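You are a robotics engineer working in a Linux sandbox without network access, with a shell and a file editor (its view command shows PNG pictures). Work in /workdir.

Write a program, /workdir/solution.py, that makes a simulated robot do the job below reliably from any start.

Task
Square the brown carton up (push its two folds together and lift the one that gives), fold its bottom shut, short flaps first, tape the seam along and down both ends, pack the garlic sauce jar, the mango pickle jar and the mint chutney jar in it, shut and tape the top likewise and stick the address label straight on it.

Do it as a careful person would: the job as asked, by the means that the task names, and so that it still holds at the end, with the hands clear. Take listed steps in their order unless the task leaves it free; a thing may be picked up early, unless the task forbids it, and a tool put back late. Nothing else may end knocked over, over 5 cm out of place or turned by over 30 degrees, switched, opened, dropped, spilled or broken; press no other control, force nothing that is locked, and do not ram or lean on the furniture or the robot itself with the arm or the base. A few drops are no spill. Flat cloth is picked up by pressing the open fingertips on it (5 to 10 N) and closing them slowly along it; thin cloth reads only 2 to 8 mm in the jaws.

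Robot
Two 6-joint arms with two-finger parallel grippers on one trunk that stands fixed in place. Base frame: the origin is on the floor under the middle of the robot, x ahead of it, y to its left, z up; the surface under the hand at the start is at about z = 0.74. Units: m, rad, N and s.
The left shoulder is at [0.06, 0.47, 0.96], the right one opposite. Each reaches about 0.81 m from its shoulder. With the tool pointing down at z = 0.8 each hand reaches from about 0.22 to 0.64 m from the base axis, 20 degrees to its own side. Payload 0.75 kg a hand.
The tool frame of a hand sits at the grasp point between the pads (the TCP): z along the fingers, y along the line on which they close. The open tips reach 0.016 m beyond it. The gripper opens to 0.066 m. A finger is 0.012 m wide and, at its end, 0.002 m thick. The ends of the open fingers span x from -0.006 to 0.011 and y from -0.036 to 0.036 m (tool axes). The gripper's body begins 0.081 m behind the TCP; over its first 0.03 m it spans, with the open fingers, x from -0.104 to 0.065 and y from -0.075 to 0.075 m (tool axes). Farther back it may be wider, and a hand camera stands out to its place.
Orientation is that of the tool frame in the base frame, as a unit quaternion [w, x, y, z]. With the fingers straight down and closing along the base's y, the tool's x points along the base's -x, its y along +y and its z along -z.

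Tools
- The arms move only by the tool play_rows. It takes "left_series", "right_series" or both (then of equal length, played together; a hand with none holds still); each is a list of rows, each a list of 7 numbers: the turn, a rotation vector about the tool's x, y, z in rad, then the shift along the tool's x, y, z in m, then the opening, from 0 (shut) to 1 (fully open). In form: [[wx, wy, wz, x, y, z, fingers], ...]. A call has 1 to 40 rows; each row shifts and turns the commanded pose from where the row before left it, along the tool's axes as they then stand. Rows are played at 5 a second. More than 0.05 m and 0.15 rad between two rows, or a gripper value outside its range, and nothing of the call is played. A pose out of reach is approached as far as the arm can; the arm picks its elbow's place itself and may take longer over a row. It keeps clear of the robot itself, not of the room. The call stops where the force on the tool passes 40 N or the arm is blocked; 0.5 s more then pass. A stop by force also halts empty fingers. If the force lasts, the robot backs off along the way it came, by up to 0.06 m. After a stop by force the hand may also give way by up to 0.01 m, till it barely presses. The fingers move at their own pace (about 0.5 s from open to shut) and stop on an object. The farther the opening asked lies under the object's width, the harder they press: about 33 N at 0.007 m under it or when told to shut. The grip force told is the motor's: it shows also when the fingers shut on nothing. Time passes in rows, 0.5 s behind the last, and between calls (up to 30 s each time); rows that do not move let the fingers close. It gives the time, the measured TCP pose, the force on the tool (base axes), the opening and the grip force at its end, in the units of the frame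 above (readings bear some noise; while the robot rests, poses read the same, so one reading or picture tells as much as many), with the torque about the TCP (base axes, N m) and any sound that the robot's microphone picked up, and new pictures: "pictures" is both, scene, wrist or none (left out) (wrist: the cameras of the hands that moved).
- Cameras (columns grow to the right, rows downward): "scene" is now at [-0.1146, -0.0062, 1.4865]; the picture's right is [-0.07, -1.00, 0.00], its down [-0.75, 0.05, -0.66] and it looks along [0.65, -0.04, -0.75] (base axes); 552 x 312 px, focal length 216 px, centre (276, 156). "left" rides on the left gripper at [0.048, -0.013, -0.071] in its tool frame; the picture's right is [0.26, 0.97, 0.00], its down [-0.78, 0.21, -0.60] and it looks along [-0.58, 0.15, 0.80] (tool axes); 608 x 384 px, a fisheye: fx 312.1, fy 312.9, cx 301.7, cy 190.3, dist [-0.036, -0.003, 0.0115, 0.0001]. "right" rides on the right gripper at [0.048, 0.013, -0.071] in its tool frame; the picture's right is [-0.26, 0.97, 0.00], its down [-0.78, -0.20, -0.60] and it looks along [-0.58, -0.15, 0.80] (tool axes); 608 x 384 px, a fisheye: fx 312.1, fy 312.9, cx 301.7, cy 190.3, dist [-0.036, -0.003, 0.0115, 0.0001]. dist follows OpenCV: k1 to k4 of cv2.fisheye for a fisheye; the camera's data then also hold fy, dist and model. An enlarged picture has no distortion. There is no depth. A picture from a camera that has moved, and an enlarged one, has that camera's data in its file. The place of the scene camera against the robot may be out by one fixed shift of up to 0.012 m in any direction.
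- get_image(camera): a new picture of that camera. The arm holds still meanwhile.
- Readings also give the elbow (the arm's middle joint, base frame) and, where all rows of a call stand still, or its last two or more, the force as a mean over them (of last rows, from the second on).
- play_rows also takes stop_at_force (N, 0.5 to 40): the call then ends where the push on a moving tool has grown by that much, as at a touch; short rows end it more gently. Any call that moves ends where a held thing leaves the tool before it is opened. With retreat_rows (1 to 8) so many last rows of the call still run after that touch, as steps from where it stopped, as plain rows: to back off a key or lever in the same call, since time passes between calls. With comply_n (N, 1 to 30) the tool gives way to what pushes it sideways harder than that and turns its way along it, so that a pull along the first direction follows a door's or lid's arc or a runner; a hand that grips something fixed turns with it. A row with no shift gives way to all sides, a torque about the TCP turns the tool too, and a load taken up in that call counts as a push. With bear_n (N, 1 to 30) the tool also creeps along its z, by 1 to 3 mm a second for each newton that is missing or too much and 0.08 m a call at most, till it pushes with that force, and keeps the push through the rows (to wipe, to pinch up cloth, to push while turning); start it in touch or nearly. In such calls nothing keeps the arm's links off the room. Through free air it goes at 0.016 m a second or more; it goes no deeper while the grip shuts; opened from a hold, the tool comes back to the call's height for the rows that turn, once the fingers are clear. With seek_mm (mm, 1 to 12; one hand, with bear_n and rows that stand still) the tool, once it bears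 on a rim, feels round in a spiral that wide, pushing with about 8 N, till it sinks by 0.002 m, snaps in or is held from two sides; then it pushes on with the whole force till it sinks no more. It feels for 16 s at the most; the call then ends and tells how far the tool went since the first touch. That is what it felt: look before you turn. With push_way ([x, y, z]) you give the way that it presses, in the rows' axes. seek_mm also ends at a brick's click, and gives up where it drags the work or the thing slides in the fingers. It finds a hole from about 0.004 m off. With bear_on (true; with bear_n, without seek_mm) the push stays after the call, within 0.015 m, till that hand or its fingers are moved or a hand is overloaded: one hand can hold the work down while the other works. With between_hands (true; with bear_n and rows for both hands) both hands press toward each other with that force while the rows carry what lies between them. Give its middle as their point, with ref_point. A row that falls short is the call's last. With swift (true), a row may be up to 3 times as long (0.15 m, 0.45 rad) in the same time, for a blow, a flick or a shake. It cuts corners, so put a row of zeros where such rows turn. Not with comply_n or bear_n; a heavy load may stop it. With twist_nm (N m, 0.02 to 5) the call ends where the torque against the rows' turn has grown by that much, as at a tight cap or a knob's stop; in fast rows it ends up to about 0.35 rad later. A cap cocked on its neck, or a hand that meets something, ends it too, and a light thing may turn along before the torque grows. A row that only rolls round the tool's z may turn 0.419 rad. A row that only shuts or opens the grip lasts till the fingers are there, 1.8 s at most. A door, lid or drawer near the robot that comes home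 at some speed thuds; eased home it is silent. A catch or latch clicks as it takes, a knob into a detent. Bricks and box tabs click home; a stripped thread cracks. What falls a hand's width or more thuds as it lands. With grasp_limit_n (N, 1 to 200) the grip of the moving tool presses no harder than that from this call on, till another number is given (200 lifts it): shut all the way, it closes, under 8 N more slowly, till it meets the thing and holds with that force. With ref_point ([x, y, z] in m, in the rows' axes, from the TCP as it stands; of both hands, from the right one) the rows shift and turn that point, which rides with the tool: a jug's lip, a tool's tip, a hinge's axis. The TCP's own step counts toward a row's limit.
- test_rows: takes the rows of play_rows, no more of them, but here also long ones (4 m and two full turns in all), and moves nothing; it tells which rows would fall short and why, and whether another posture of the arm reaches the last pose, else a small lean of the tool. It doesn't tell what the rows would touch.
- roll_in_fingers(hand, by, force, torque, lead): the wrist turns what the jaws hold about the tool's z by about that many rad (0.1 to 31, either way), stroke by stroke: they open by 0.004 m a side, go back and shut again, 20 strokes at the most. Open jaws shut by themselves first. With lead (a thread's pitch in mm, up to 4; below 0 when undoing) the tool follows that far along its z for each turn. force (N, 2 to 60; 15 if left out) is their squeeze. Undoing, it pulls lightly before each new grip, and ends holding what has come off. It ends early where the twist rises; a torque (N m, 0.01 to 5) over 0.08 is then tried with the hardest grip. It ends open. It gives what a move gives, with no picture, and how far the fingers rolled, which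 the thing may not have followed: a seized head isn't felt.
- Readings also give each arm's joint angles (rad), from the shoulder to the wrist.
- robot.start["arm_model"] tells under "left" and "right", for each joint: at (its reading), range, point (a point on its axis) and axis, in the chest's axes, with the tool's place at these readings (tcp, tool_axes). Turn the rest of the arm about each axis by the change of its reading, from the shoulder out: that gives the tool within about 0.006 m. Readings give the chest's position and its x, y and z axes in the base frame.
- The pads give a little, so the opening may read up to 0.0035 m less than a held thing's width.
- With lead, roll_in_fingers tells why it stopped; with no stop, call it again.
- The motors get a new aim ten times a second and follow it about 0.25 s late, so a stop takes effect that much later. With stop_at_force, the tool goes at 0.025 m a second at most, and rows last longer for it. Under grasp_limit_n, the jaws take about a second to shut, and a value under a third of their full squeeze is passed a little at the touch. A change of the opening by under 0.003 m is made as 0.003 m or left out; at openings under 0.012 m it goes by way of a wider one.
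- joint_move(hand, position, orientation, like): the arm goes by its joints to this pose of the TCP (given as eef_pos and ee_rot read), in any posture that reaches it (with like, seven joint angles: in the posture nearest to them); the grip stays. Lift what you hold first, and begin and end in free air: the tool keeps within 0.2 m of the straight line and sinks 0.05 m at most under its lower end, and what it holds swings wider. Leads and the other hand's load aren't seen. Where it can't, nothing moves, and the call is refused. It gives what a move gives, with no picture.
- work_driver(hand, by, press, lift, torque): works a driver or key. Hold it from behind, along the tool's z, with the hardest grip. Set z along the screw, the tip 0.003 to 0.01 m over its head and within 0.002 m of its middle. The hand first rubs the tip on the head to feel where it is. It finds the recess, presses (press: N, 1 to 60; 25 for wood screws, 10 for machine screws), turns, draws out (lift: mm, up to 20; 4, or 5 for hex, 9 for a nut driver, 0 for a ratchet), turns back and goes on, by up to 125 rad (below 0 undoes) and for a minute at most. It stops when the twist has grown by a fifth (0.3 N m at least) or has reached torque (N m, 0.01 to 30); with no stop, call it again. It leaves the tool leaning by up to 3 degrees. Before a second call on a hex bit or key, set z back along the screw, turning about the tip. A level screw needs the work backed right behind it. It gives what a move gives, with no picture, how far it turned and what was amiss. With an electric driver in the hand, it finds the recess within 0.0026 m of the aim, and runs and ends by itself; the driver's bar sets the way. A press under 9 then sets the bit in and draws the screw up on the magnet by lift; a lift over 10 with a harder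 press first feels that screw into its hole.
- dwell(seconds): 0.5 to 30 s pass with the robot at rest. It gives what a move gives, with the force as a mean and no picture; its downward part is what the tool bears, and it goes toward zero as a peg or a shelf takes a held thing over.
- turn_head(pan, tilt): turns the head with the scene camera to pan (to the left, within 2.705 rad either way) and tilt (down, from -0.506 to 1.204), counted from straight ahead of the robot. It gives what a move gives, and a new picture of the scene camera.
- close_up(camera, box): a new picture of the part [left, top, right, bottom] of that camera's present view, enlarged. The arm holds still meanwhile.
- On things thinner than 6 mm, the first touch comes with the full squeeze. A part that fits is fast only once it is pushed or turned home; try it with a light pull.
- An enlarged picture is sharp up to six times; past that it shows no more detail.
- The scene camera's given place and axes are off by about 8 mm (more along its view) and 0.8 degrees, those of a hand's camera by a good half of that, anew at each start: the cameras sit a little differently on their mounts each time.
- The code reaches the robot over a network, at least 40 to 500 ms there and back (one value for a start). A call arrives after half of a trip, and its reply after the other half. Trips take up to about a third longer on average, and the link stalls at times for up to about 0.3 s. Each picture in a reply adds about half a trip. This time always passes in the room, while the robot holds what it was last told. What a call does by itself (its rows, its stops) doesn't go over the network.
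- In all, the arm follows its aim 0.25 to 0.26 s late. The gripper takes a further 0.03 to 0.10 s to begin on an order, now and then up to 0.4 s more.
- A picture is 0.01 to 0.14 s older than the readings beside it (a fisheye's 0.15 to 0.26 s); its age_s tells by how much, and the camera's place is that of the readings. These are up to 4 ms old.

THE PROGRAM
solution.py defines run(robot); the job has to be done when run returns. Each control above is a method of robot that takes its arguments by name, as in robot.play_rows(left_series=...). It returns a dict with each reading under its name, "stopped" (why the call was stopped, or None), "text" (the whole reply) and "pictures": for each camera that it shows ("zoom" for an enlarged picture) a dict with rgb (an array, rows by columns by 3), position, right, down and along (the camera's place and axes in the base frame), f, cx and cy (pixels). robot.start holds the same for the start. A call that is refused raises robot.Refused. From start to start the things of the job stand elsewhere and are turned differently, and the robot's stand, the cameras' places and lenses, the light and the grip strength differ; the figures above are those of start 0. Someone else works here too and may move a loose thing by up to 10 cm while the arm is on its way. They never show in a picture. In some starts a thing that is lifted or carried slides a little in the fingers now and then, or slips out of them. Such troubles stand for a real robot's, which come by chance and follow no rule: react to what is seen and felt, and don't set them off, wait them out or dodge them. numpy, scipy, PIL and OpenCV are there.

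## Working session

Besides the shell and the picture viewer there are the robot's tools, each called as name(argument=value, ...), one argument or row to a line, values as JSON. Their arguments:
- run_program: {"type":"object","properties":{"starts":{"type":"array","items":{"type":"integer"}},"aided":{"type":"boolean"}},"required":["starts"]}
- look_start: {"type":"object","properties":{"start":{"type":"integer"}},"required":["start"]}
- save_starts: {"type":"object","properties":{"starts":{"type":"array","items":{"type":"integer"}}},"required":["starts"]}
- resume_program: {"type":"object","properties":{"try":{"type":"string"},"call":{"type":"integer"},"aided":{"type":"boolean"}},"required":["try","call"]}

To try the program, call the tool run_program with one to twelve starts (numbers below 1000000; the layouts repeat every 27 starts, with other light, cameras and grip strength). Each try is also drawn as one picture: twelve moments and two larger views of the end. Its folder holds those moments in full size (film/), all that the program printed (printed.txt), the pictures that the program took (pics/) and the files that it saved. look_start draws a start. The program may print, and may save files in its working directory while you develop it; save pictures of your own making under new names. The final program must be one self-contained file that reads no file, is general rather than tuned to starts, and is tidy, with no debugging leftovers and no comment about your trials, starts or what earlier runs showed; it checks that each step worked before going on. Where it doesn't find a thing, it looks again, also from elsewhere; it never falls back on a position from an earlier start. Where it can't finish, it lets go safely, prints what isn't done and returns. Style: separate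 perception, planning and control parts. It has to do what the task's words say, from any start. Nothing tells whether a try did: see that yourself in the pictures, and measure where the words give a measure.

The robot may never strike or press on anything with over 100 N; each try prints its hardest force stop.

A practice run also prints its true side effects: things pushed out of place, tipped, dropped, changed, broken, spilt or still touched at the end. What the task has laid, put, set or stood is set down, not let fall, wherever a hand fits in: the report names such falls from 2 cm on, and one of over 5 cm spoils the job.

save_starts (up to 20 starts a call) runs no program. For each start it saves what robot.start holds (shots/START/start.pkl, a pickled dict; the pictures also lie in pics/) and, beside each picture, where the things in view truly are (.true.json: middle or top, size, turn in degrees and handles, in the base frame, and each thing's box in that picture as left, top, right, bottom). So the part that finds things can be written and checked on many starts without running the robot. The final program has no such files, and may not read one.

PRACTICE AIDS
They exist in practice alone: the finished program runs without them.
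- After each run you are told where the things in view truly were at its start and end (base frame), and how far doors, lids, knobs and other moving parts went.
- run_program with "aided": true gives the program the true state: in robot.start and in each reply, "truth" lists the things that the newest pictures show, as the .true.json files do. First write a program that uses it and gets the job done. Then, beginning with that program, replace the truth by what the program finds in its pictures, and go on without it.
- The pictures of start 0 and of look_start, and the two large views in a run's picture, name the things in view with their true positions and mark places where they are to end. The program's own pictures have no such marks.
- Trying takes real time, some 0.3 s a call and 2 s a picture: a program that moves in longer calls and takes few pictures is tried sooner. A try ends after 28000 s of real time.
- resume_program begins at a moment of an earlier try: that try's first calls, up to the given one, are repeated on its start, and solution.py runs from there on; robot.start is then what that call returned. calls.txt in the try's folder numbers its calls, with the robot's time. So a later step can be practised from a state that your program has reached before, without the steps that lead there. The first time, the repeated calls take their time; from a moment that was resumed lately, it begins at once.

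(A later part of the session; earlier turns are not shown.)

```bash
cd /workdir && sed -n 380,740p src/d_plan.py
```

```text
        packed = packed + [jar_post(apply(carton.K, foot))]
    if len(ways) < (3 if spot is None else 1):
        raise Trouble("the hand cannot reach into the carton")
    return ways


def plan_relay(spots, slant, blocks):
    """Of these spots, a free one where the left hand can stand a jar and the right hand can take it at this slant."""
    spots = [p for p in spots if room_gap(np.array([[*(p + 0.02 * Z), JAR_RADIUS]]), blocks) > 0.03]
    best = (0.0, None)
    for p in sorted(spots, key=lambda p: max(np.linalg.norm(p - s) for s in SHOULDER.values()))[:25]:
        best = max(best, (merit_of(lambda: plan_jar("left", p, 20, blocks)[:1], lambda: plan_jar("right", p, slant, blocks)[:1]), p), key=lambda b: b[0])
        if best[0] > 0.7:
            break
    if best[1] is None:
        raise Trouble("there is no spot where a jar can change hands")
    return best[1]


class Lid:
    """Hand poses for work on the upper end of the standing carton. Its frame lies in the middle of the rim."""

    # The tape's way, in stretches: the roller's place along and over the lid, the handle's rise, and the push along and upward.
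    COME = [(0.16, 0.05, 115, 0, 0), (0.136, -0.052, 122, 0, 0)]
    UP = [(0.1207, z, 122 - 45 * (z + 0.052), -4.5, 0) for z in np.linspace(-0.052, 0.002, 7)]
    ROUND = [(0.134, 0.008, 112, 0, 0), (0.126, 0.031, 100, 0, 0), (0.1, 0.029, 85, 0, 0)]
    TOP = [(x, 0.014, 64 + 210 * x, 0, -7.5 - 10 * x) for x in np.linspace(0.1, -0.1, 11)]
    OVER = [(-0.118, 0.02, 36, 0, 0), (-0.133, 0.012, 28, 0, 0), (-0.133, -0.009, 28, 0, 0)]
    DOWN = ([(-0.1207, -0.009, 28, 4.5, 0), (-0.13, -0.01, 28, 0, 0), (-0.13, -0.026, 28, 0, 0)]
            + [(-0.1207, z, 28, 4.5, 0) for z in (-0.027, -0.037, -0.047)])
    LEAVE = [(-0.138, -0.044, 34, 0, 0), (-0.17, 0.05, 50, 0, 0)]
    STROKE = COME + UP + ROUND + TOP + OVER + DOWN + LEAVE
    TACKS = 4

    def __init__(self, carton, half_turn=False):
        self.carton = carton.but(K=carton.K @ pose([0, 0, 0], rot(Z, 180 * half_turn)))
        self.T = self.carton.K @ pose(HALF[2] * Z, np.eye(3))

    def blocks(self, angles):
        return self.carton.but(upper=angles).blocks()

    @staticmethod
    def on_flap(side, angle, radius):
        """A point on the outer face of a flap that is folded by this angle, and the face's normal."""
        out, t = OUTWARD[side], np.radians(angle)
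        hinge = out * (HALF[1 - side % 2] - CARD / 2) - Z * CARD * (side % 2)
        normal = out * np.cos(t) + Z * np.sin(t)
        return hinge + radius * (Z * np.cos(t) - out * np.sin(t)) + normal * CARD / 2, normal

    def touch(self, point, normal, R, finger=0.0):
        return self.T @ put([0, finger, TIP], point + normal * 0.006 * abs(R[:, 0] @ normal), R)

    def fold(self, side, angles, flip, last, radius=0.052):
        """Fingertips that lead a flap through these angles, always nearly square to it, from a pose clear of it."""
        out, poses = OUTWARD[side], []
        for angle, gap in [(angles[0], 0.04)] + [(a, 0.0) for a in angles]:
            point, normal = self.on_flap(side, angle, radius)
            poses.append(self.touch(point + gap * normal, normal, axes(lean(-out, np.interp(angle, [0, 60, 90], [78, 30, last])), x=flip * out)))
        return poses

    def hook(self, flip, rise):
        """Poses, openings, pushes and flap angles as one finger holds the right flap down and the other leads the far flap over it."""
        keys = [((0.076, 0.023, z), (0.088, z + 0.02), 14, (0, -push), 0) for z, push in ((0.11, 0), (0.04, 0), (-0.002, 8))]
        keys.append(((0.076, 0.04, -0.002), (0.086, 0.034), 14, (0, -9), 0))
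        for angle, radius, x, y in ((0, 0.042, 0.076, 0.046), (20, 0.05, 0.076, 0.044), (40, 0.054, 0.077, 0.038), (55, 0.056, 0.085, 0.032), (70, 0.057, 0.093, 0.025)):
            point, normal = self.on_flap(FAR, angle, radius)
            outer = (point + 0.006 * normal[1] * Y)[1:]
            keys.append(((x, y, -0.002), outer, 14 - angle / 5, -0.3 / radius * normal[1:] * (angle > 0) - [0, 9 - 300 * (x - 0.076)], angle))
        keys += [((x, y, z), (y + 0.004, z + 0.05), 0, (0, 0), 40) for x, y, z in ((0.096, 0.016, 0.001), (0.11, 0.006, 0.022), (0.115, 0.0, 0.11))]
        poses, grips = [], []
        for inner, outer, yaw, _, _ in keys:
            z = lean(-heading(yaw), 90 - rise)
            span = np.r_[0, np.subtract(outer, inner[1:])]
            span[0] = -(span @ z) / z[0]
            gap = min(np.linalg.norm(span), JAW)
            poses.append(self.T @ put([0, -flip * gap / 2, TIP], inner, axes(z, y=flip * span)))
            grips.append(gap / JAW)
        return poses, grips, np.array([self.T[:3, 1:3] @ key[3] for key in keys]), [key[4] for key in keys]

    def shut(self, flip, rise, yaw):
        """Poses and flap angles as the shut fingers, coming from the right, lead the far flap down and leave it."""
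        R = axes(lean(-heading(yaw), 90 - rise), y=flip * rot(Z, yaw) @ Y)
        poses, angles = [], (25, 25, 40, 55, 70, 85, 100, 55)
        for angle, gap in zip(angles, (0.04, 0.012, 0, 0, 0, 0, 0, 0.05)):
            point, normal = self.on_flap(FAR, angle, 0.054)
            poses.append(self.touch(point + gap * normal + X * 0.012 * (angle / 90) ** 2, normal, R))
        return poses, angles

    def holds(self, spots, turns, above):
        """Choices of open fingertips over and on the lid, leaning this many degrees round from its length."""
        choices = []
        for (x, y), turn, slant, flip in itertools.product(spots, turns, (25, 40, 50, 60), (1, -1)):
            R = axes(lean(heading(turn), slant), y=flip * heading(turn + 90))
            choices.append(([self.touch(np.array([x, y, CARD / 2 + h]), Z, R) for h in (above, 0.0)], 0.005 * slant, (x, y, turn, slant, flip)))
        return choices

    def stroke(self, grip, keys):
        """Poses of the hand that leads the gun through these keys of its way, and the roller's pushes."""
        poses = [self.T @ put(ROLLER, [x, 0, z], rot(Y, rise) @ np.column_stack([X, Z, -Y])) @ grip for x, z, rise, _, _ in keys]
        return poses, [self.T[:3, :3] @ [along, 0, up] for *_, along, up in keys]


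def plan_gun(gun, grip, blocks):
    """The right hand's way down to the gun's handle; a little askew where the wrist would be at its end."""
    choices = []
    for askew in (0, -4, 4, -8, 8, -12, 12):
        T = gun @ grip
        T = turned(T, rot(Z, askew), T[:3, 3])
        above = turned(T, rot(gun[:3, 1], -18), T[:3, 3])
        choices.append(([shifted(above, 0.11 * Z), shifted(T, 0.03 * Z), T], 0.03 * abs(askew), askew))
    return best_way(find_ways("right", choices, 0.75, blocks), "the tape gun's place")


def plan_gun_aside(gun, blocks):
    """A place for the gun that is farther from the carton."""
    places = [pose([x, min(gun[1, 3] - 0.06, -0.535), GUN_HEIGHT], rot(Z, yaw)) for x in (0.42, 0.45) for yaw in (-10, 0, 10)]
    return max(places, key=lambda T: merit_of(lambda: [plan_gun(T, GUN_GRIP, blocks)]))


def plan_shorts(carton, blocks):
    """Ways for folding both short flaps down and leaving them."""
    lid, angles = Lid(carton), (0, 15, 30, 45, 60, 75, 90, 102, 75, 55)
    work = [lid.blocks((0, a, 0, a)) for a in (0, *angles, 55)]
    ways = []
    for hand, side in zip(HANDS, (LEFT, RIGHT)):
        strokes = {note: lid.fold(side, angles, *note) for note in itertools.product((1, -1), (15, 24))}
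        choices = [(poses + [shifted(poses[-1], 0.08 * Z)], 0.02 * (note[1] - 15), note) for note, poses in strokes.items()]
        ways.append(find_ways(hand, choices, 0.8, blocks, work))
    return best_pair([ways])


def plan_hooks(carton, blocks):
    """Ways for starting both long flaps over the short ones; their notes are the pushes."""
    ways = []
    for hand in HANDS:
        lid, found = Lid(carton, hand == "left"), []
        for flip, rise in itertools.product((1, -1), (30, 35, 40)):
            poses, grips, pushes, angles = lid.hook(flip, rise)
            work = [lid.blocks((a, 60 if i < 2 else 90, a, 90)) for i, a in enumerate(angles)]
            found += find_ways(hand, [(poses, 0.01 * (rise - 30), pushes)], grips, blocks, work)
        ways.append(best_first(found))
    return best_pair([ways])


def plan_longs(carton, blocks):
    """Ways for folding both long flaps down and leaving them."""
    ways = []
    for hand in HANDS:
        lid, found = Lid(carton, hand == "left"), []
        for note in itertools.product((1, -1), (35, 45), (0, 15, 30)):
            poses, angles = lid.shut(*note)
            found += find_ways(hand, [(poses, 0.005 * abs(note[2] - 20), note)], 0.0, blocks, [lid.blocks((a, 90, a, 90)) for a in angles])
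        ways.append(best_first(found))
    return best_pair([ways])


def plan_stroke(carton, grip, blocks):
    """The gun hand's way over the carton."""
    lid = Lid(carton)
    poses = lid.stroke(grip, lid.STROKE)[0]
    ways = find_ways("right", [(poses, 0, None)], 0.33, blocks, [lid.blocks(SHUT)] * len(poses), held_balls(grip, GUN_BALLS))
    return [best_way(ways, "lead the gun over the carton")]


def plan_taping(carton, grip, blocks):
    """The gun hand's way, and the other hand's ways for holding the flaps shut at first and the carton still at last."""
    lid, (stroke,) = Lid(carton), plan_stroke(carton, grip, blocks)
    flat, top = lid.blocks(SHUT), lid.STROKE.index(lid.TOP[0])
    first = [(p, cost + 0.01 * abs(note[2]), note) for p, cost, note in lid.holds([(-0.035, 0), (-0.06, 0)], (-15, 0, 15), 0.09)]
    last = lid.holds([(x, y) for x in (-0.04, 0.0, 0.03) for y in (0.02, 0.05)], (-110, -90, -70, -50), 0.04)
    return (stroke, way_beside(find_ways("left", first, 1.0, blocks, [flat] * 2), np.vstack(stroke.balls[:top + lid.TACKS])),
            way_beside(find_ways("left", last, 1.0, blocks, [flat] * 2), np.vstack(stroke.balls[top + len(lid.TOP) - 1:])))


# The label's frame lies in its middle: x from its free end to the feeder, z out of its printed side.
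LABEL = np.array([0.1, 0.062])
LABEL_PINCH = np.array([0.016 - LABEL[0] / 2, 0, 0])


def on_label(label, pitch, flip, offset=(0, 0, 0)):
    """The tool's pose with the fingertips above and under the label's free end, pointing along it and down by this pitch."""
    return label @ put([0, 0, TIP], LABEL_PINCH + offset, axes(lean(X, 90 - pitch), y=flip * Z))


def plan_peel(label, blocks):
    """The left hand's ways to the label's free end, and up and back with it."""
    choices = []
    for pitch, flip in itertools.product((20, 26, 32), (1, -1)):
        steps = [(pitch, -0.06, 0.04), (pitch, -0.03, 0.002), (pitch, 0, 0), (pitch + 5, 0.003, 0.02), (pitch + 10, 0.006, 0.05), (pitch + 10, 0.0, 0.11)]
        choices.append(([on_label(label, p, flip, (x, 0, z)) for p, x, z in steps], 0.02 * pitch, (pitch, flip)))
    return best_way(find_ways("left", choices, 0.45, blocks), "the label")


def plan_label(carton, flip, blocks):
    """The left hand's way for laying the label on the lid and letting go, and the right hand's for pressing it on."""
    lid, best = Lid(carton), []
    flat = lid.blocks(SHUT)
    steps = ((0.006, 0.09), (0.006, 0.05), (0.005, 0.035), (0.003, 0.022), (0.001, 0.011), (0.001, 0.014), (-0.03, 0.024), (-0.06, 0.07))
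    for side in (0.033, -0.033):
        place = lid.T @ pose([0, side, CARD / 2], np.eye(3))
        lays = find_ways("left", [([on_label(place, 22, flip, (x, 0, z)) for x, z in steps], 0, place)], [0] * 5 + [0.2] * 3, blocks, [flat] * len(steps))
        choices = []
        for turn, slant, way in itertools.product((90, 120, 150, 180), (15, 30), (1, -1)):
            R = axes(lean(heading(turn), slant), x=way * heading(turn))
            spots = [(0.03, 0.05), (0.03, 0.0), (0.03, 0.012), (0.0, 0.012), (0.0, 0.0)]
            spots += [(x, h) for x, h in ((0.0, 0.012), (-0.033, 0.015), (-0.033, 0.0), (-0.033, 0.05))]
            choices.append(([lid.touch(np.array([x, side, CARD / 2 + h]), Z, R) for x, h in spots], 0.01 * slant, (turn, slant, way)))
        presses = find_ways("right", choices, 0.45, blocks, [flat] * 9)
        for lay, press in itertools.product(lays[:2], presses[:12]):
            gap = ball_gap(np.vstack(lay.balls[4:]), np.vstack(press.balls[:5]))
            best.append((min(lay.merit, press.merit, gap / 0.02), lay, press))
    merit, lay, press = max(best, key=lambda b: b[0], default=(-1, None, None))
    if merit < -0.3:
        raise Trouble("the hands find no way to put the label on")
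    return lay, press


# ======================================================================
# Planning: where to put the carton
# ======================================================================

def merit_of(*plans):
    """The least merit among the ways that these plans give; -1 if one of them gives none."""
    least = 1.0
    for plan in plans:
        try:
            least = min(least, min((way.merit for way in plan()), default=-1.0))
        except Trouble:
            least = -1.0
        if least < 0:
            break
    return least


def places_round(carton, wish, roll, blocks, edge, overhang):
    """Resting states of the carton round a wished place (x, y, yaw), each with its cost; those with room, the cheapest first."""
    found, shape = [], carton.placed((0, 0), 0, roll)
    for turn in (0, -7, 7, -14, 14, -22, 22):
        state = shape.but(K=turned(shape.K, rot(Z, wish[2] + turn), np.zeros(3)))
        block = state.block()
        skin = apply(block.T, SKIN * block.half)
        skin = skin[skin[:, 2] < TABLE + 0.02]
        for dx, dy in itertools.product(np.arange(-0.045, 0.091, 0.015), np.arange(-0.135, 0.076, 0.015)):
            middle = np.array([wish[0] + dx, wish[1] + dy, 0])
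            if skin[:, 0].min() + middle[0] > edge - overhang:
                room = min(b.distance(skin + middle).min() for b in blocks)
                if room > 0.01:
                    found.append((2 * np.hypot(dx, dy) + 0.005 * abs(turn) + 5 * max(0.025 - room, 0), state.but(K=shifted(state.K, middle))))
    return sorted(found, key=lambda place: place[0])


def best_place(places, merit, enough, most=40):
    """The first of these places that has enough merit, else the best of those tried; and its merit. Places next to poor ones are passed over."""
    tried, best = [], (-1.0, 0.0, None)
    for cost, carton in places:
        if any(value < enough - 0.15 and apart(carton.K, other.K)[0] < 0.02 and apart(carton.K, other.K)[1] < 0.15 for value, _, other in tried):
            continue
        tried.append((merit(carton), cost, carton))
        best = max(tried, key=lambda t: min(t[0], enough) - 0.2 * t[1] - (t[0] <= 0))
        if tried[-1][0] >= enough or len(tried) >= (most if best[0] > 0.5 * enough else 3 * most):
            break
    return best[2], best[0]


def path_merit(path, blocks):
    """1 if the carton passes these blocks with room to spare, under 0 if it comes against them."""
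    needed = min(path[0].room(blocks) - 0.003, 0.003)
    return min((min(carton.room(blocks) for carton in path[1:]) - needed) / 0.007, 1.0)


def plan_move(carton, goal, blocks):
    """The ways of the hands that bring the carton to a goal: sliding it, or rolling it up on to its far end."""
    path = carton.path_to(goal, 0 if carton.stands() or carton.flat() else -90)
    merit = path_merit(path, blocks)
    if merit <= 0:
        raise Trouble("something is in the carton's way")
    if carton.flat():
        ways = plan_sliding(path, blocks)
    else:
        flaps, asides = ((8 + NEAR, 8 + FAR), (0.0, 0.04, 0.08)) if carton.stands() else ((4 + NEAR,), (0.0,))
        ways = [best_way(plan_pinch(path, flaps, asides, blocks), "move the carton")]
    for way in ways:
        way.merit = min(way.merit, merit)
    return ways


class Station:
    """Where a kind of work on the carton goes well (x, y, yaw), the plans that it takes, and how far the carton may jut over the table's edge."""

    def __init__(self, wish, plans, enough, overhang, upright=True):
        self.wish, self.plans, self.enough, self.overhang, self.upright = wish, plans, enough, overhang, upright

    def merit(self, carton, blocks, edge=0.0):
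        """How well the work can be done on the carton where it is."""
        if carton.stands() != self.upright or carton.corners()[..., 0].min() < edge - self.overhang - 0.012:
            return -1.0
        carton = carton.but(square=90.0) if self.upright else carton
        return merit_of(*(functools.partial(plan, carton, blocks) for plan in self.plans))

    def place(self, carton, blocks, edge):
        """The state to bring the carton to, and its merit."""
        roll = 0 if carton.stands() else -90 if carton.flat() else 180

        def merit(goal):
            work = self.merit(goal.upright(), blocks)
            return work if work <= 0 else min(work, 2 * merit_of(lambda: plan_move(carton, goal, blocks)))

        return best_place(places_round(carton, self.wish, roll, blocks, edge, self.overhang), merit, self.enough)


def plan_raising(carton, blocks):
    """A way for standing the carton up after it has been squared where it lies."""
    tube = carton.but(square=86.0, K=shifted(carton.K, 0.015 * carton.K[:3, 0])).rested()
    return plan_pinch(tube.path_to(tube.placed(FOLDING.wish, FOLDING.wish[2], 180), -90), (4 + NEAR,), (0.0,), blocks[:1])[:1]


SQUARING = Station((0.455, -0.11, -77), (plan_squaring, plan_raising), 0.3, 0.0, upright=False)
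FOLDING = Station((0.375, -0.06, -92), (plan_shorts, plan_hooks, plan_longs), 0.24, -0.005)
TAPING = Station((0.385, -0.135, -43), [lambda carton, blocks, plan=plan, droop=droop: plan(carton, drooped(GUN_GRIP, droop), blocks)
                                       for plan, droop in ((plan_stroke, 14), (plan_stroke, 0), (plan_taping, 7))], 0.45, 0.03)
PACKING = Station((0.41, -0.18, -75), (plan_packing,), 0.5, 0.01)


def plan_turning(carton, blocks, edge):
    """The state to lay the carton on its side in, so that it can then be stood on its other end."""
    def merit(goal):
        path, upright = carton.path_to(goal, -90), goal.placed(PACKING.wish, PACKING.wish[2], 180)
        room = path_merit(path, blocks)
        return room if room <= 0 else min(room, merit_of(lambda: plan_roll(path, blocks), lambda: plan_move(goal, upright, blocks[:1])))

    goal, value = best_place(places_round(carton, (0.43, -0.14, -60), -90, blocks, edge, 0.02), merit, 0.25, 10)
    if value <= 0:
        raise Trouble("there is no room to turn the carton over")
    return goal


def plan_views(hand, mount, target, blocks, other, count=8):
    """Postures, as unlike each other as can be, in which a hand's camera looks at a target; in an order that is quick to pass."""
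    rng, found = np.random.default_rng(1), []
    for _ in range(5000):
        look = rot(Z, rng.uniform(0, 360)) @ lean(X, rng.uniform(0, 55))
        along = unit(look + rng.normal(size=3) * 0.1)
        camera = pose(target - look * rng.uniform(0.24, 0.36), rot(along, rng.uniform(0, 360)) @ axes(along, x=X + 0.01 * Y))
        for q in postures(hand, camera @ np.linalg.inv(mount)):
            if ease(hand, q) > 0.15:
                balls = arm_balls(hand, q, 1.0)
                if min(room_gap(balls, blocks), own_gap(hand, balls), ball_gap(balls, other)) > 0.06:
                    found.append(q)
        if len(found) >= 150:
            break
    if len(found) < count:
        raise Trouble(f"the {hand} hand finds no room to look at the carton")
    found, picked = np.array(found), [0]
    while len(picked) < count:
        picked.append(np.linalg.norm((found[:, None] - found[picked]) * [3, 3, 2, 1, 1.5, 0.6], axis=2).min(axis=1).argmax())
    views, left = [postures(hand, HOME[hand])[0]], list(found[picked])
    while left:
        views.append(left.pop(int(np.argmin([np.abs(q - views[-1]).sum() for q in left]))))
    return views[1:]
```

```bash
cd /workdir && cat src/b_control.py src/c_space.py; sed -n 120,210p src/a_geometry.py
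```

```text
from a_geometry import *

# ======================================================================
# Control
# ======================================================================

ROW_SHIFT, ROW_TURN, ROWS_PER_CALL = 0.049, 0.147, 40


def read_pose(reading, hand):
    w, x, y, z = reading[hand + "_ee_rot"]
    return pose(reading[hand + "_eef_pos"], Rotation.from_quat([x, y, z, w]).as_matrix())


class Arm:
    """What one arm has been told, where it is meant to be, its joints' zero errors and the state of their friction."""

    def __init__(self, hand):
        self.hand = hand
        self.command = None
        self.aim = None
        self.way = np.zeros(6)
        self.trim = np.zeros(6)
        self.zero = np.zeros(6)
        self.opening = 1.0
        self.hold(None)

    def hold(self, name, load=None, burden=None):
        """Note what the hand holds, the balls that fill it, and its weight with the spot where that acts."""
        self.holds, self.load, self.burden = name, load, burden

    def command_for(self, q):
        """The pose to command so that the joints come to rest at q."""
        self.way = np.clip(self.way + (q - self.aim) / 0.002, -1, 1)
        self.aim = q
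        sag, band = joint_lag(self.hand, q)
        if self.burden:
            weight, spot = self.burden
            sag -= weight * jacobian(self.hand, q, spot)[2] / JOINT_STIFFNESS
        wanted = q - self.zero - sag + self.way * band - self.trim
        return forward(self.hand, np.clip(wanted, JOINT_LOW + 0.005, JOINT_HIGH - 0.005))


class Arms:
    """Moves both arms along joint paths and makes up for their sag and friction."""

    def __init__(self, robot):
        self.robot = robot
        self.reading = robot.start
        self.arm = {h: Arm(h) for h in HANDS}
        self.heard = []
        for h in HANDS:
            self.arm[h].opening = min(1.0, self.gap(h) / JAW)
            self.anchor(h)

    # ---- readings

    def take(self, reply):
        if "left_eef_pos" in reply:
            self.reading = reply
        for sounds in re.findall(r"heard: (.*)", reply["text"]):
            self.heard += sounds.split(", ")
        return reply

    def read_joints(self, hand):
        return np.array(self.reading[hand + "_joint angles"])[[0, 1, 3, 4, 5, 6]]

    def joints(self, hand):
        return self.read_joints(hand) + self.arm[hand].zero

    def pose(self, hand):
        return forward(hand, self.joints(hand))

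    def set_zero(self, hand, zero):
        arm = self.arm[hand]
        arm.aim, arm.zero = arm.aim + zero - arm.zero, zero

    def spot(self, hand, spot):
        return apply(self.pose(hand), spot)

    def aim(self, hand):
        return forward(hand, self.arm[hand].aim)

    def miss(self, hand):
        """From where the tool is meant to be to where it is."""
        return self.pose(hand)[:3, 3] - self.aim(hand)[:3, 3]

    def held(self):
        return [arm.holds for arm in self.arm.values()]

    def gap(self, hand):
        return self.reading[hand + "_finger_gap"]

    # ---- motion

    def anchor(self, hand):
        """Make the arm's commanded pose known again by sending it to where it is."""
        arm, T, q = self.arm[hand], read_pose(self.reading, hand), self.read_joints(hand)
        x, y, z, w = Rotation.from_matrix(T[:3, :3]).as_quat()
        try:
            self.take(self.robot.joint_move(hand=hand, position=T[:3, 3].tolist(), orientation=[w, x, y, z], like=np.insert(q, 2, 0.0).tolist()))
        except self.robot.Refused:
            pass
        arm.command, arm.aim, arm.way = T, self.joints(hand), np.zeros(6)

    def play(self, paths, **options):
        """Play lists of (joint angles, opening), one for each moving hand."""
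        rows, steps_of_rows = {h: [] for h in paths}, []
        for i in range(max(map(len, paths.values()))):
            steps = {h: path[min(i, len(path) - 1)] for h, path in paths.items()}
            goals = {h: self.arm[h].command_for(q) for h, (q, _) in steps.items()}
            spans = [apart(self.arm[h].command, T) for h, T in goals.items()]
            parts = int(max(max(d / ROW_SHIFT, a / ROW_TURN) for d, a in spans)) + 1
            steps_of_rows += [i] * parts
            for h, goal in goals.items():
                arm = self.arm[h]
                arm.opening = float(np.clip(steps[h][1], 0, 1))
                for k in range(parts):
                    T = blend(arm.command, goal, 1 / (parts - k))
                    D = np.linalg.inv(arm.command) @ T
                    rows[h].append([*rot_log(D[:3, :3]).tolist(), *D[:3, 3].tolist(), arm.opening])
                    arm.command = T
        for i in range(0, len(steps_of_rows), ROWS_PER_CALL):
            series = {h + "_series": r[i:i + ROWS_PER_CALL] for h, r in rows.items()}
            reply = self.take(self.robot.play_rows(**series, **options))
            if reply["stopped"] or "out of reach" in reply["text"]:
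                row = self._judge_stop(reply["stopped"] or "a pose was out of reach", paths)
                step = steps_of_rows[min(i + row, len(steps_of_rows) - 1)]
                return self.play({h: path[min(step, len(path) - 1):] for h, path in paths.items()}, **options)

    def _judge_stop(self, reason, hands):
        """The row to go on from, if it is only that something has left fingers which were not meant to hold it."""
        for h in hands:
            self.anchor(h)
        row = re.search(r"row (\d+)", reason)
        if not row or "left the tool" not in reason:
            raise Halted(reason.split(";")[0])
        for h in hands:
            if self.arm[h].holds and OTHER[h] + " hand" not in reason:
                lost = self.arm[h].holds
                self.arm[h].hold(None)
                raise Slipped(f"the {lost} has slipped out of the {h} hand")
        return int(row[1])

    def solve(self, hand, poses):
        """The joint path through these poses from the arm's present aim."""
        q, path = self.arm[hand].aim, []
        for T in poses:
            q = inverse(hand, drawn_in(hand, T), q)
            if not within_limits(q, 0.0):
                raise Trouble(f"the {hand} hand cannot reach {T[:3, 3].round(3)}")
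            path.append(q)
        return path

    def bearing(self, hand, poses, forces, spot=(0, 0, TIP)):
        """The poses to lead the soft arm through so that a spot of the tool, stopped at the poses given, presses with these forces."""
        forces = np.broadcast_to(forces, (len(poses), 3))
        return [forward(hand, q + force @ jacobian(hand, q, spot)[:3] / JOINT_STIFFNESS) for q, force in zip(self.solve(hand, poses), forces)]

    def follow(self, left=None, right=None, grips=None, **options):
        """Lead the hands through lists of poses, a row for each; grips holds an opening or a list of them."""
        paths = {}
        for h, poses in zip(HANDS, (left, right)):
            grip = (grips or {}).get(h)
            if poses is None and grip is None:
                continue
            qs = self.solve(h, poses) if poses is not None else [self.arm[h].aim]
            grip = self.arm[h].opening if grip is None else grip
            paths[h] = list(zip(qs, np.broadcast_to(grip, len(qs))))
        self.play(paths, **options)

    def move(self, left=None, right=None, speed=0.2, grips=None, **options):
        """Move the hands along straight lines, so that they arrive together."""
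        goals = {h: [T] for h, T in zip(HANDS, (left, right)) if T is not None}
        self.trace(**goals, speed=speed, grips=grips, **options)

    def trace(self, left=None, right=None, speed=0.2, grips=None, **options):
        """Lead the hands through lists of poses of equal length, on straight lines between them; grips may hold such lists too."""
        ways = {h: [self.aim(h)] + list(poses) for h, poses in zip(HANDS, (left, right)) if poses is not None}
        lines, marks = {h: [] for h in ways}, [0]
        for i in range(len(next(iter(ways.values()))) - 1):
            spans = [apart(w[i], w[i + 1]) for w in ways.values()]
            n = int(max(max(d * 5 / speed, a / 0.13) for d, a in spans)) + 1
            for h, w in ways.items():
                lines[h] += [blend(w[i], w[i + 1], (k + 1) / n) for k in range(n)]
            marks.append(marks[-1] + n)
        grips = {h: g if np.isscalar(g) else np.interp(np.arange(marks[-1]) + 1, marks, [self.arm[h].opening, *g])
                 for h, g in (grips or {}).items()}
        self.follow(**lines, grips=grips, **options)

    def swing(self, left=None, right=None, grips=None):
        """Move the arms by their joints, through lists of joint angles."""
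        paths = {}
        for h, stops in zip(HANDS, (left, right)):
            if stops is None:
                continue
            q, path = self.arm[h].aim, []
            self.arm[h].trim = np.zeros(6)
            for goal in stops:
                samples = [forward(h, q + (goal - q) * t) for t in np.linspace(0, 1, 11)]
                pace = max(max(d / 0.04, a / 0.13) for d, a in map(apart, samples, samples[1:])) * 10
                n = int(max(pace, np.abs(goal - q).max() / 0.2)) + 1
                path += [q + (goal - q) * (i + 1) / n for i in range(n)]
                q = goal
            paths[h] = [(q, (grips or {}).get(h, self.arm[h].opening)) for q in path]
        self.play(paths)

    def grip(self, left=None, right=None, **options):
        wanted = {h: g for h, g in zip(HANDS, (left, right)) if g is not None}
        self.play({h: [(self.arm[h].aim, g)] for h, g in wanted.items()}, **options)

    def settle(self, hand, back=0.01 * Z, within=0.0015, along=None, tries=4):
        """Bring a hand in free air to its aim: learn what it misses by, draw back and come again."""
        arm, goal = self.arm[hand], self.aim(hand)
        for _ in range(tries):
            miss = self.miss(hand)
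            if (np.linalg.norm(miss) if along is None else abs(miss @ along)) < within:
                return True
            arm.trim += 0.7 * (self.joints(hand) - arm.aim)
            self.follow(**{hand: [shifted(goal, back * k) for k in (1, 0.4, 0)]})
        return False

    def grasp(self, hand, name, least, most, load=None, burden=None):
        """Shut the fingers on a thing whose width lies between these bounds."""
        opening = self.arm[hand].opening
        self.grip(**{hand: 0.0})
        if not least <= self.gap(hand) <= most:
            self.grip(**{hand: opening})
            raise Trouble(f"the {hand} hand has missed the {name}")
        self.arm[hand].hold(name, load, burden)

    def release(self, hand, opening):
        self.arm[hand].hold(None)
        self.grip(**{hand: opening})

    def dwell(self, seconds):
        self.take(self.robot.dwell(seconds=seconds))

    def rest(self, *hands):
        """Let hands stay where they are, held by their joints' friction and pressing on nothing."""
        for h in hands:
            self.arm[h].aim, self.arm[h].way = self.joints(h), np.zeros(6)
        self.play({h: [(self.arm[h].aim, self.arm[h].opening)] for h in hands})
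from a_geometry import *

# ======================================================================
# Planning: free space
# ======================================================================

TABLE = 0.74
STRETCHED = 0.55  # The elbow's angle below which the joints' friction reads like a hard push.
HOME = {"left": pose([0.25, 0.42, 1.08], axes(lean(X, 10), x=-X)), "right": pose([0.25, -0.42, 1.08], axes(lean(X, 10), x=-X))}


class Block:
    """A box that the arms keep clear of."""

    def __init__(self, T, size):
        self.T, self.half = T, np.asarray(size, float) / 2

    def distance(self, points):
        d = np.abs((points - self.T[:3, 3]) @ self.T[:3, :3]) - self.half
        return np.linalg.norm(np.maximum(d, 0), axis=1) + np.minimum(d.max(axis=1), 0)


class Post(Block):
    """An upright cylinder that the arms keep clear of."""

    def __init__(self, foot, radius, height):
        super().__init__(pose(foot + Z * height / 2, np.eye(3)), [2 * radius, 2 * radius, height])

    def distance(self, points):
        p = points - self.T[:3, 3]
        d = np.column_stack([np.hypot(p[:, 0], p[:, 1]), np.abs(p[:, 2])]) - self.half[1:]
        return np.linalg.norm(np.maximum(d, 0), axis=1) + np.minimum(d.max(axis=1), 0)


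def standing(middle, yaw, size):
    """A block that stands on the table."""
    return Block(pose([middle[0], middle[1], TABLE + size[2] / 2], rot(Z, yaw)), size)


PLATFORM = Block(pose([-0.125, 0, 0.7], np.eye(3)), [0.6, 1.24, 0.28])
TABLE_TOP = Block(pose([0.7, 0, TABLE - 0.1], np.eye(3)), [1.1, 3.0, 0.2])

FINGER_BALLS = np.array([[0.0, 0.001, 0.010, 0.006], [0.0, 0.005, -0.006, 0.011], [0.0, 0.017, -0.064, 0.016]]
                        + [[s * x, y, z, 0.012] for s in (-1, 1) for x, y, z in ((0.009, 0.012, -0.027), (0.016, 0.017, -0.05))])
HAND_BALLS = np.array([[0, y, -0.088, 0.02] for y in (-0.04, -0.013, 0.013, 0.04)]
                      + [[x, y, -0.087, 0.013] for x in (-0.009, 0.009) for y in (-0.064, 0.064)]
                      + [[0.052, y, -0.081, 0.013] for y in (-0.013, 0.013)]
                      + [[x, y, z, 0.015] for x, z in ((-0.094, -0.11), (-0.075, -0.121)) for y in (-0.009, 0.009)]
                      + [[-0.045, 0, -0.128, 0.016], [-0.005, 0, -0.118, 0.028], [0, 0, -0.16, 0.032], [0, 0, -0.2, 0.04]])
FINGERS = 2 * len(FINGER_BALLS)


def hand_balls(T, opening, load=None):
    """Balls (x, y, z, radius) that fill a hand at this pose, the fingers first, and what it holds."""
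    finger = FINGER_BALLS + [0, opening * JAW / 2, 0, 0]
    balls = np.vstack([finger, finger * [1, -1, 1, 1], HAND_BALLS] + ([] if load is None else [load]))
    return np.column_stack([apply(T, balls[:, :3]), balls[:, 3]])


def arm_balls(hand, q, opening, load=None):
    elbow, wrist, T = links(hand, q)
    t = np.linspace(0, 1, 7)[:, None]
    line = np.vstack([wrist + t[1:] * (elbow - wrist), elbow + t[1:5] * (SHOULDER[hand] - elbow)])
    return np.vstack([hand_balls(T, opening, load), np.column_stack([line, np.full(len(line), 0.038)])])


def room_gap(balls, blocks):
    return min((float((b.distance(balls[:, :3]) - balls[:, 3]).min()) for b in blocks), default=1.0)


def ball_gap(a, b):
    return float((np.linalg.norm(a[:, None, :3] - b[:, :3], axis=2) - a[:, 3:] - b[:, 3]).min())


def own_gap(hand, balls):
    """How far a hand and its load are from the platform and from the foot and upper part of their own arm."""
    foot = np.array([[*(SHOULDER[hand] - k * Z), r] for k, r in ((0, 0.06), (0.07, 0.08))])
    return min(room_gap(balls, [PLATFORM]), ball_gap(balls[:-10], np.vstack([foot, balls[-3:]])))


def ease(hand, q):
    """How far a posture is from the arm's limits, in rad: joint ends, full stretch and a straight wrist."""
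    return min((q - JOINT_LOW).min(), (JOINT_HIGH - q).min(), (q[2] - STRETCHED) * 0.7, abs(q[4]) * 0.7)


def joint_paths(hand, poses):
    """The unbroken joint paths through a list of poses, one for each way of the wrist."""
    found = []
    for q in postures(hand, poses[0]):
        path = [q]
        for T in poses[1:]:
            q = inverse(hand, T, path[-1])
            if q is None or np.abs(q - path[-1]).max() > 1.2:
                break
            path.append(q)
        if len(path) == len(poses) and all(within_limits(q) for q in path):
            found.append(path)
    return found


def between(a, b, step=0.08):
    n = int(np.abs((b - a) * [1.5, 1.5, 1, 0.6, 0.6, 0.4]).max() / step) + 2
    return [a + (b - a) * t for t in np.linspace(0, 1, n)]


def find_route(start, goal, gap, wanted=0.03):
    """Joint angles to pass on the way to a goal so that gap(q) stays near what is wanted or what the ends allow."""
    ends = [(q, min(gap(q), wanted)) for q in (start, goal)]

    def free(a, b):
        for q in between(a, b):
            needed = min(wanted, *(g + 0.03 * np.abs(q - e).max() for e, g in ends)) - 0.004
            if gap(q) < needed:
                return False
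        return True

    if free(start, goal):
        return [goal]
    rng = np.random.default_rng(0)
    trees = [[[start]], [[goal]]]
    for turn in range(600):
        grown, other = trees[turn % 2], trees[1 - turn % 2]
        mix = rng.uniform()
        q = start * mix + goal * (1 - mix) + [0, -0.3, -0.1, 0, 0, 0] + rng.normal(size=6) * (0.2 + turn / 600)
        q = np.clip(q, np.maximum(JOINT_LOW + 0.1, [-9, -9, STRETCHED + 0.25, -9, -9, -9]), JOINT_HIGH - 0.1)
        branch = min(grown, key=lambda b: np.abs(b[-1] - q).sum() + 0.5 * len(b))
        if gap(q) < wanted or not free(branch[-1], q):
            continue
        grown.append(branch + [q])
        for rest in sorted(other, key=lambda b: np.abs(b[-1] - q).sum() + 0.5 * len(b))[:2]:
            if free(q, rest[-1]):
                route = grown[-1] + rest[::-1]
                return (route if turn % 2 == 0 else route[::-1])[1:]
    raise Trouble("there is no free way for the arm")

SHOULDER = {"left": np.array([0.06, 0.47, 0.96]), "right": np.array([0.06, -0.47, 0.96])}
MIRROR = {"left": -1.0, "right": 1.0}
UPPER_ARM, FOREARM, HAND_LENGTH, ELBOW_SET = 0.3059, 0.300, 0.1997, np.arctan2(0.06, 0.3)
JOINT_LOW = np.array([-3.054, -1.815, 0.035, -3.054, -1.8326, -3.054])
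JOINT_HIGH = np.array([3.054, 1.2217, 3.106, 3.054, 2.199, 3.054])
JOINT_STIFFNESS = np.array([300.0, 350.0, 380.0, 90.0, 90.0, 15.0])
JAW = 0.066
TIP = 0.016


def _rz(a):
    c, s = np.cos(a), np.sin(a)
    return np.array([[c, -s, 0], [s, c, 0], [0, 0, 1]])


def _ry(a):
    c, s = np.cos(a), np.sin(a)
    return np.array([[c, 0, s], [0, 1, 0], [-s, 0, c]])


def links(hand, q):
    """Elbow, wrist and tool pose at the joint angles q."""
    m = MIRROR[hand]
    waist = _rz(m * q[0])
    elbow = SHOULDER[hand] + waist @ _ry(q[1] + ELBOW_SET)[:, 2] * UPPER_ARM
    fore = waist @ _ry(q[1] + q[2])
    wrist = elbow + fore[:, 2] * FOREARM
    R = fore @ _rz(m * q[3]) @ _ry(q[4]) @ _rz(m * q[5])
    return elbow, wrist, pose(wrist + R[:, 2] * HAND_LENGTH, R)


def forward(hand, q):
    return links(hand, q)[2]


def postures(hand, T):
    """The joint angles that reach a pose: wrist bent forward first, then backward."""
    m = MIRROR[hand]
    d = T[:3, 3] - T[:3, 2] * HAND_LENGTH - SHOULDER[hand]
    reach = np.linalg.norm(d)
    if not 0.12 < reach < UPPER_ARM + FOREARM - 0.002:
        return []
    waist, pitch = np.arctan2(d[1], d[0]), np.arctan2(np.hypot(d[0], d[1]), d[2])
    upper = pitch - np.arccos((UPPER_ARM**2 + reach**2 - FOREARM**2) / (2 * UPPER_ARM * reach))
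    fore = pitch + np.arccos((FOREARM**2 + reach**2 - UPPER_ARM**2) / (2 * FOREARM * reach))
    M = (_rz(waist) @ _ry(fore)).T @ T[:3, :3]
    return [np.array([m * waist, upper - ELBOW_SET, fore - upper + ELBOW_SET,
                      m * np.arctan2(s * M[1, 2], s * M[0, 2]), s * np.arccos(np.clip(M[2, 2], -1, 1)),
                      m * np.arctan2(s * M[2, 1], -s * M[2, 0])]) for s in (1, -1)]


def inverse(hand, T, near):
    """The joint angles for a pose that follow on from the angles near, or None."""
    found = postures(hand, T)
    for q in found:
        q[[3, 5]] += 2 * np.pi * np.round((near - q)[[3, 5]] / (2 * np.pi))
    return min(found, key=lambda q: np.abs(q - near).sum(), default=None)


def drawn_in(hand, T, most=0.02):
    """A pose that is just out of reach, drawn toward the shoulder till it is in reach."""
    d = T[:3, 3] - T[:3, 2] * HAND_LENGTH - SHOULDER[hand]
    return shifted(T, -unit(d) * np.clip(np.linalg.norm(d) - (UPPER_ARM + FOREARM - 0.003), 0, most))


def within_limits(q, margin=0.09):
    return q is not None and (q > JOINT_LOW + margin).all() and (q < JOINT_HIGH - margin).all()


def joint_lag(hand, q):
    """How far the soft joints rest from their command: the sag, and half the friction band."""
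    m = MIRROR[hand]
    elbow, wrist, T = links(hand, q)
    out = _rz(m * q[0])[:, 0]
    upper, fore, tool = (elbow - SHOULDER[hand]) @ out, (wrist - elbow) @ out, T[:3, 2] @ out
    frame = _rz(m * q[0]) @ _ry(q[1] + q[2])
    weight = np.cross(T[:3, 2], -Z)
    sag = [0.0, 2 + 66 * upper + 42 * fore + 4 * tool, 4.0,
           6 * m * weight @ frame[:, 2], 6 * weight @ (frame @ _rz(m * q[3]))[:, 1], 0.0]
    band = [3.0, 10.4 + 28 * upper + 15.7 * fore, 7.5, 3.3, 4.6, 3.4]
    return np.array(sag) * 1e-3, np.array(band) * 1e-3


def jacobian(hand, q, spot=(0, 0, 0)):
    """How a spot of the tool shifts (first three rows) and the tool turns with each joint."""
    T, columns = forward(hand, q), []
    for d in np.eye(6) * 1e-5:
        U = forward(hand, q + d)
        columns.append(np.r_[apply(U, spot) - apply(T, spot), rot_log(U[:3, :3] @ T[:3, :3].T)])
    return np.column_stack(columns) / 1e-5
```

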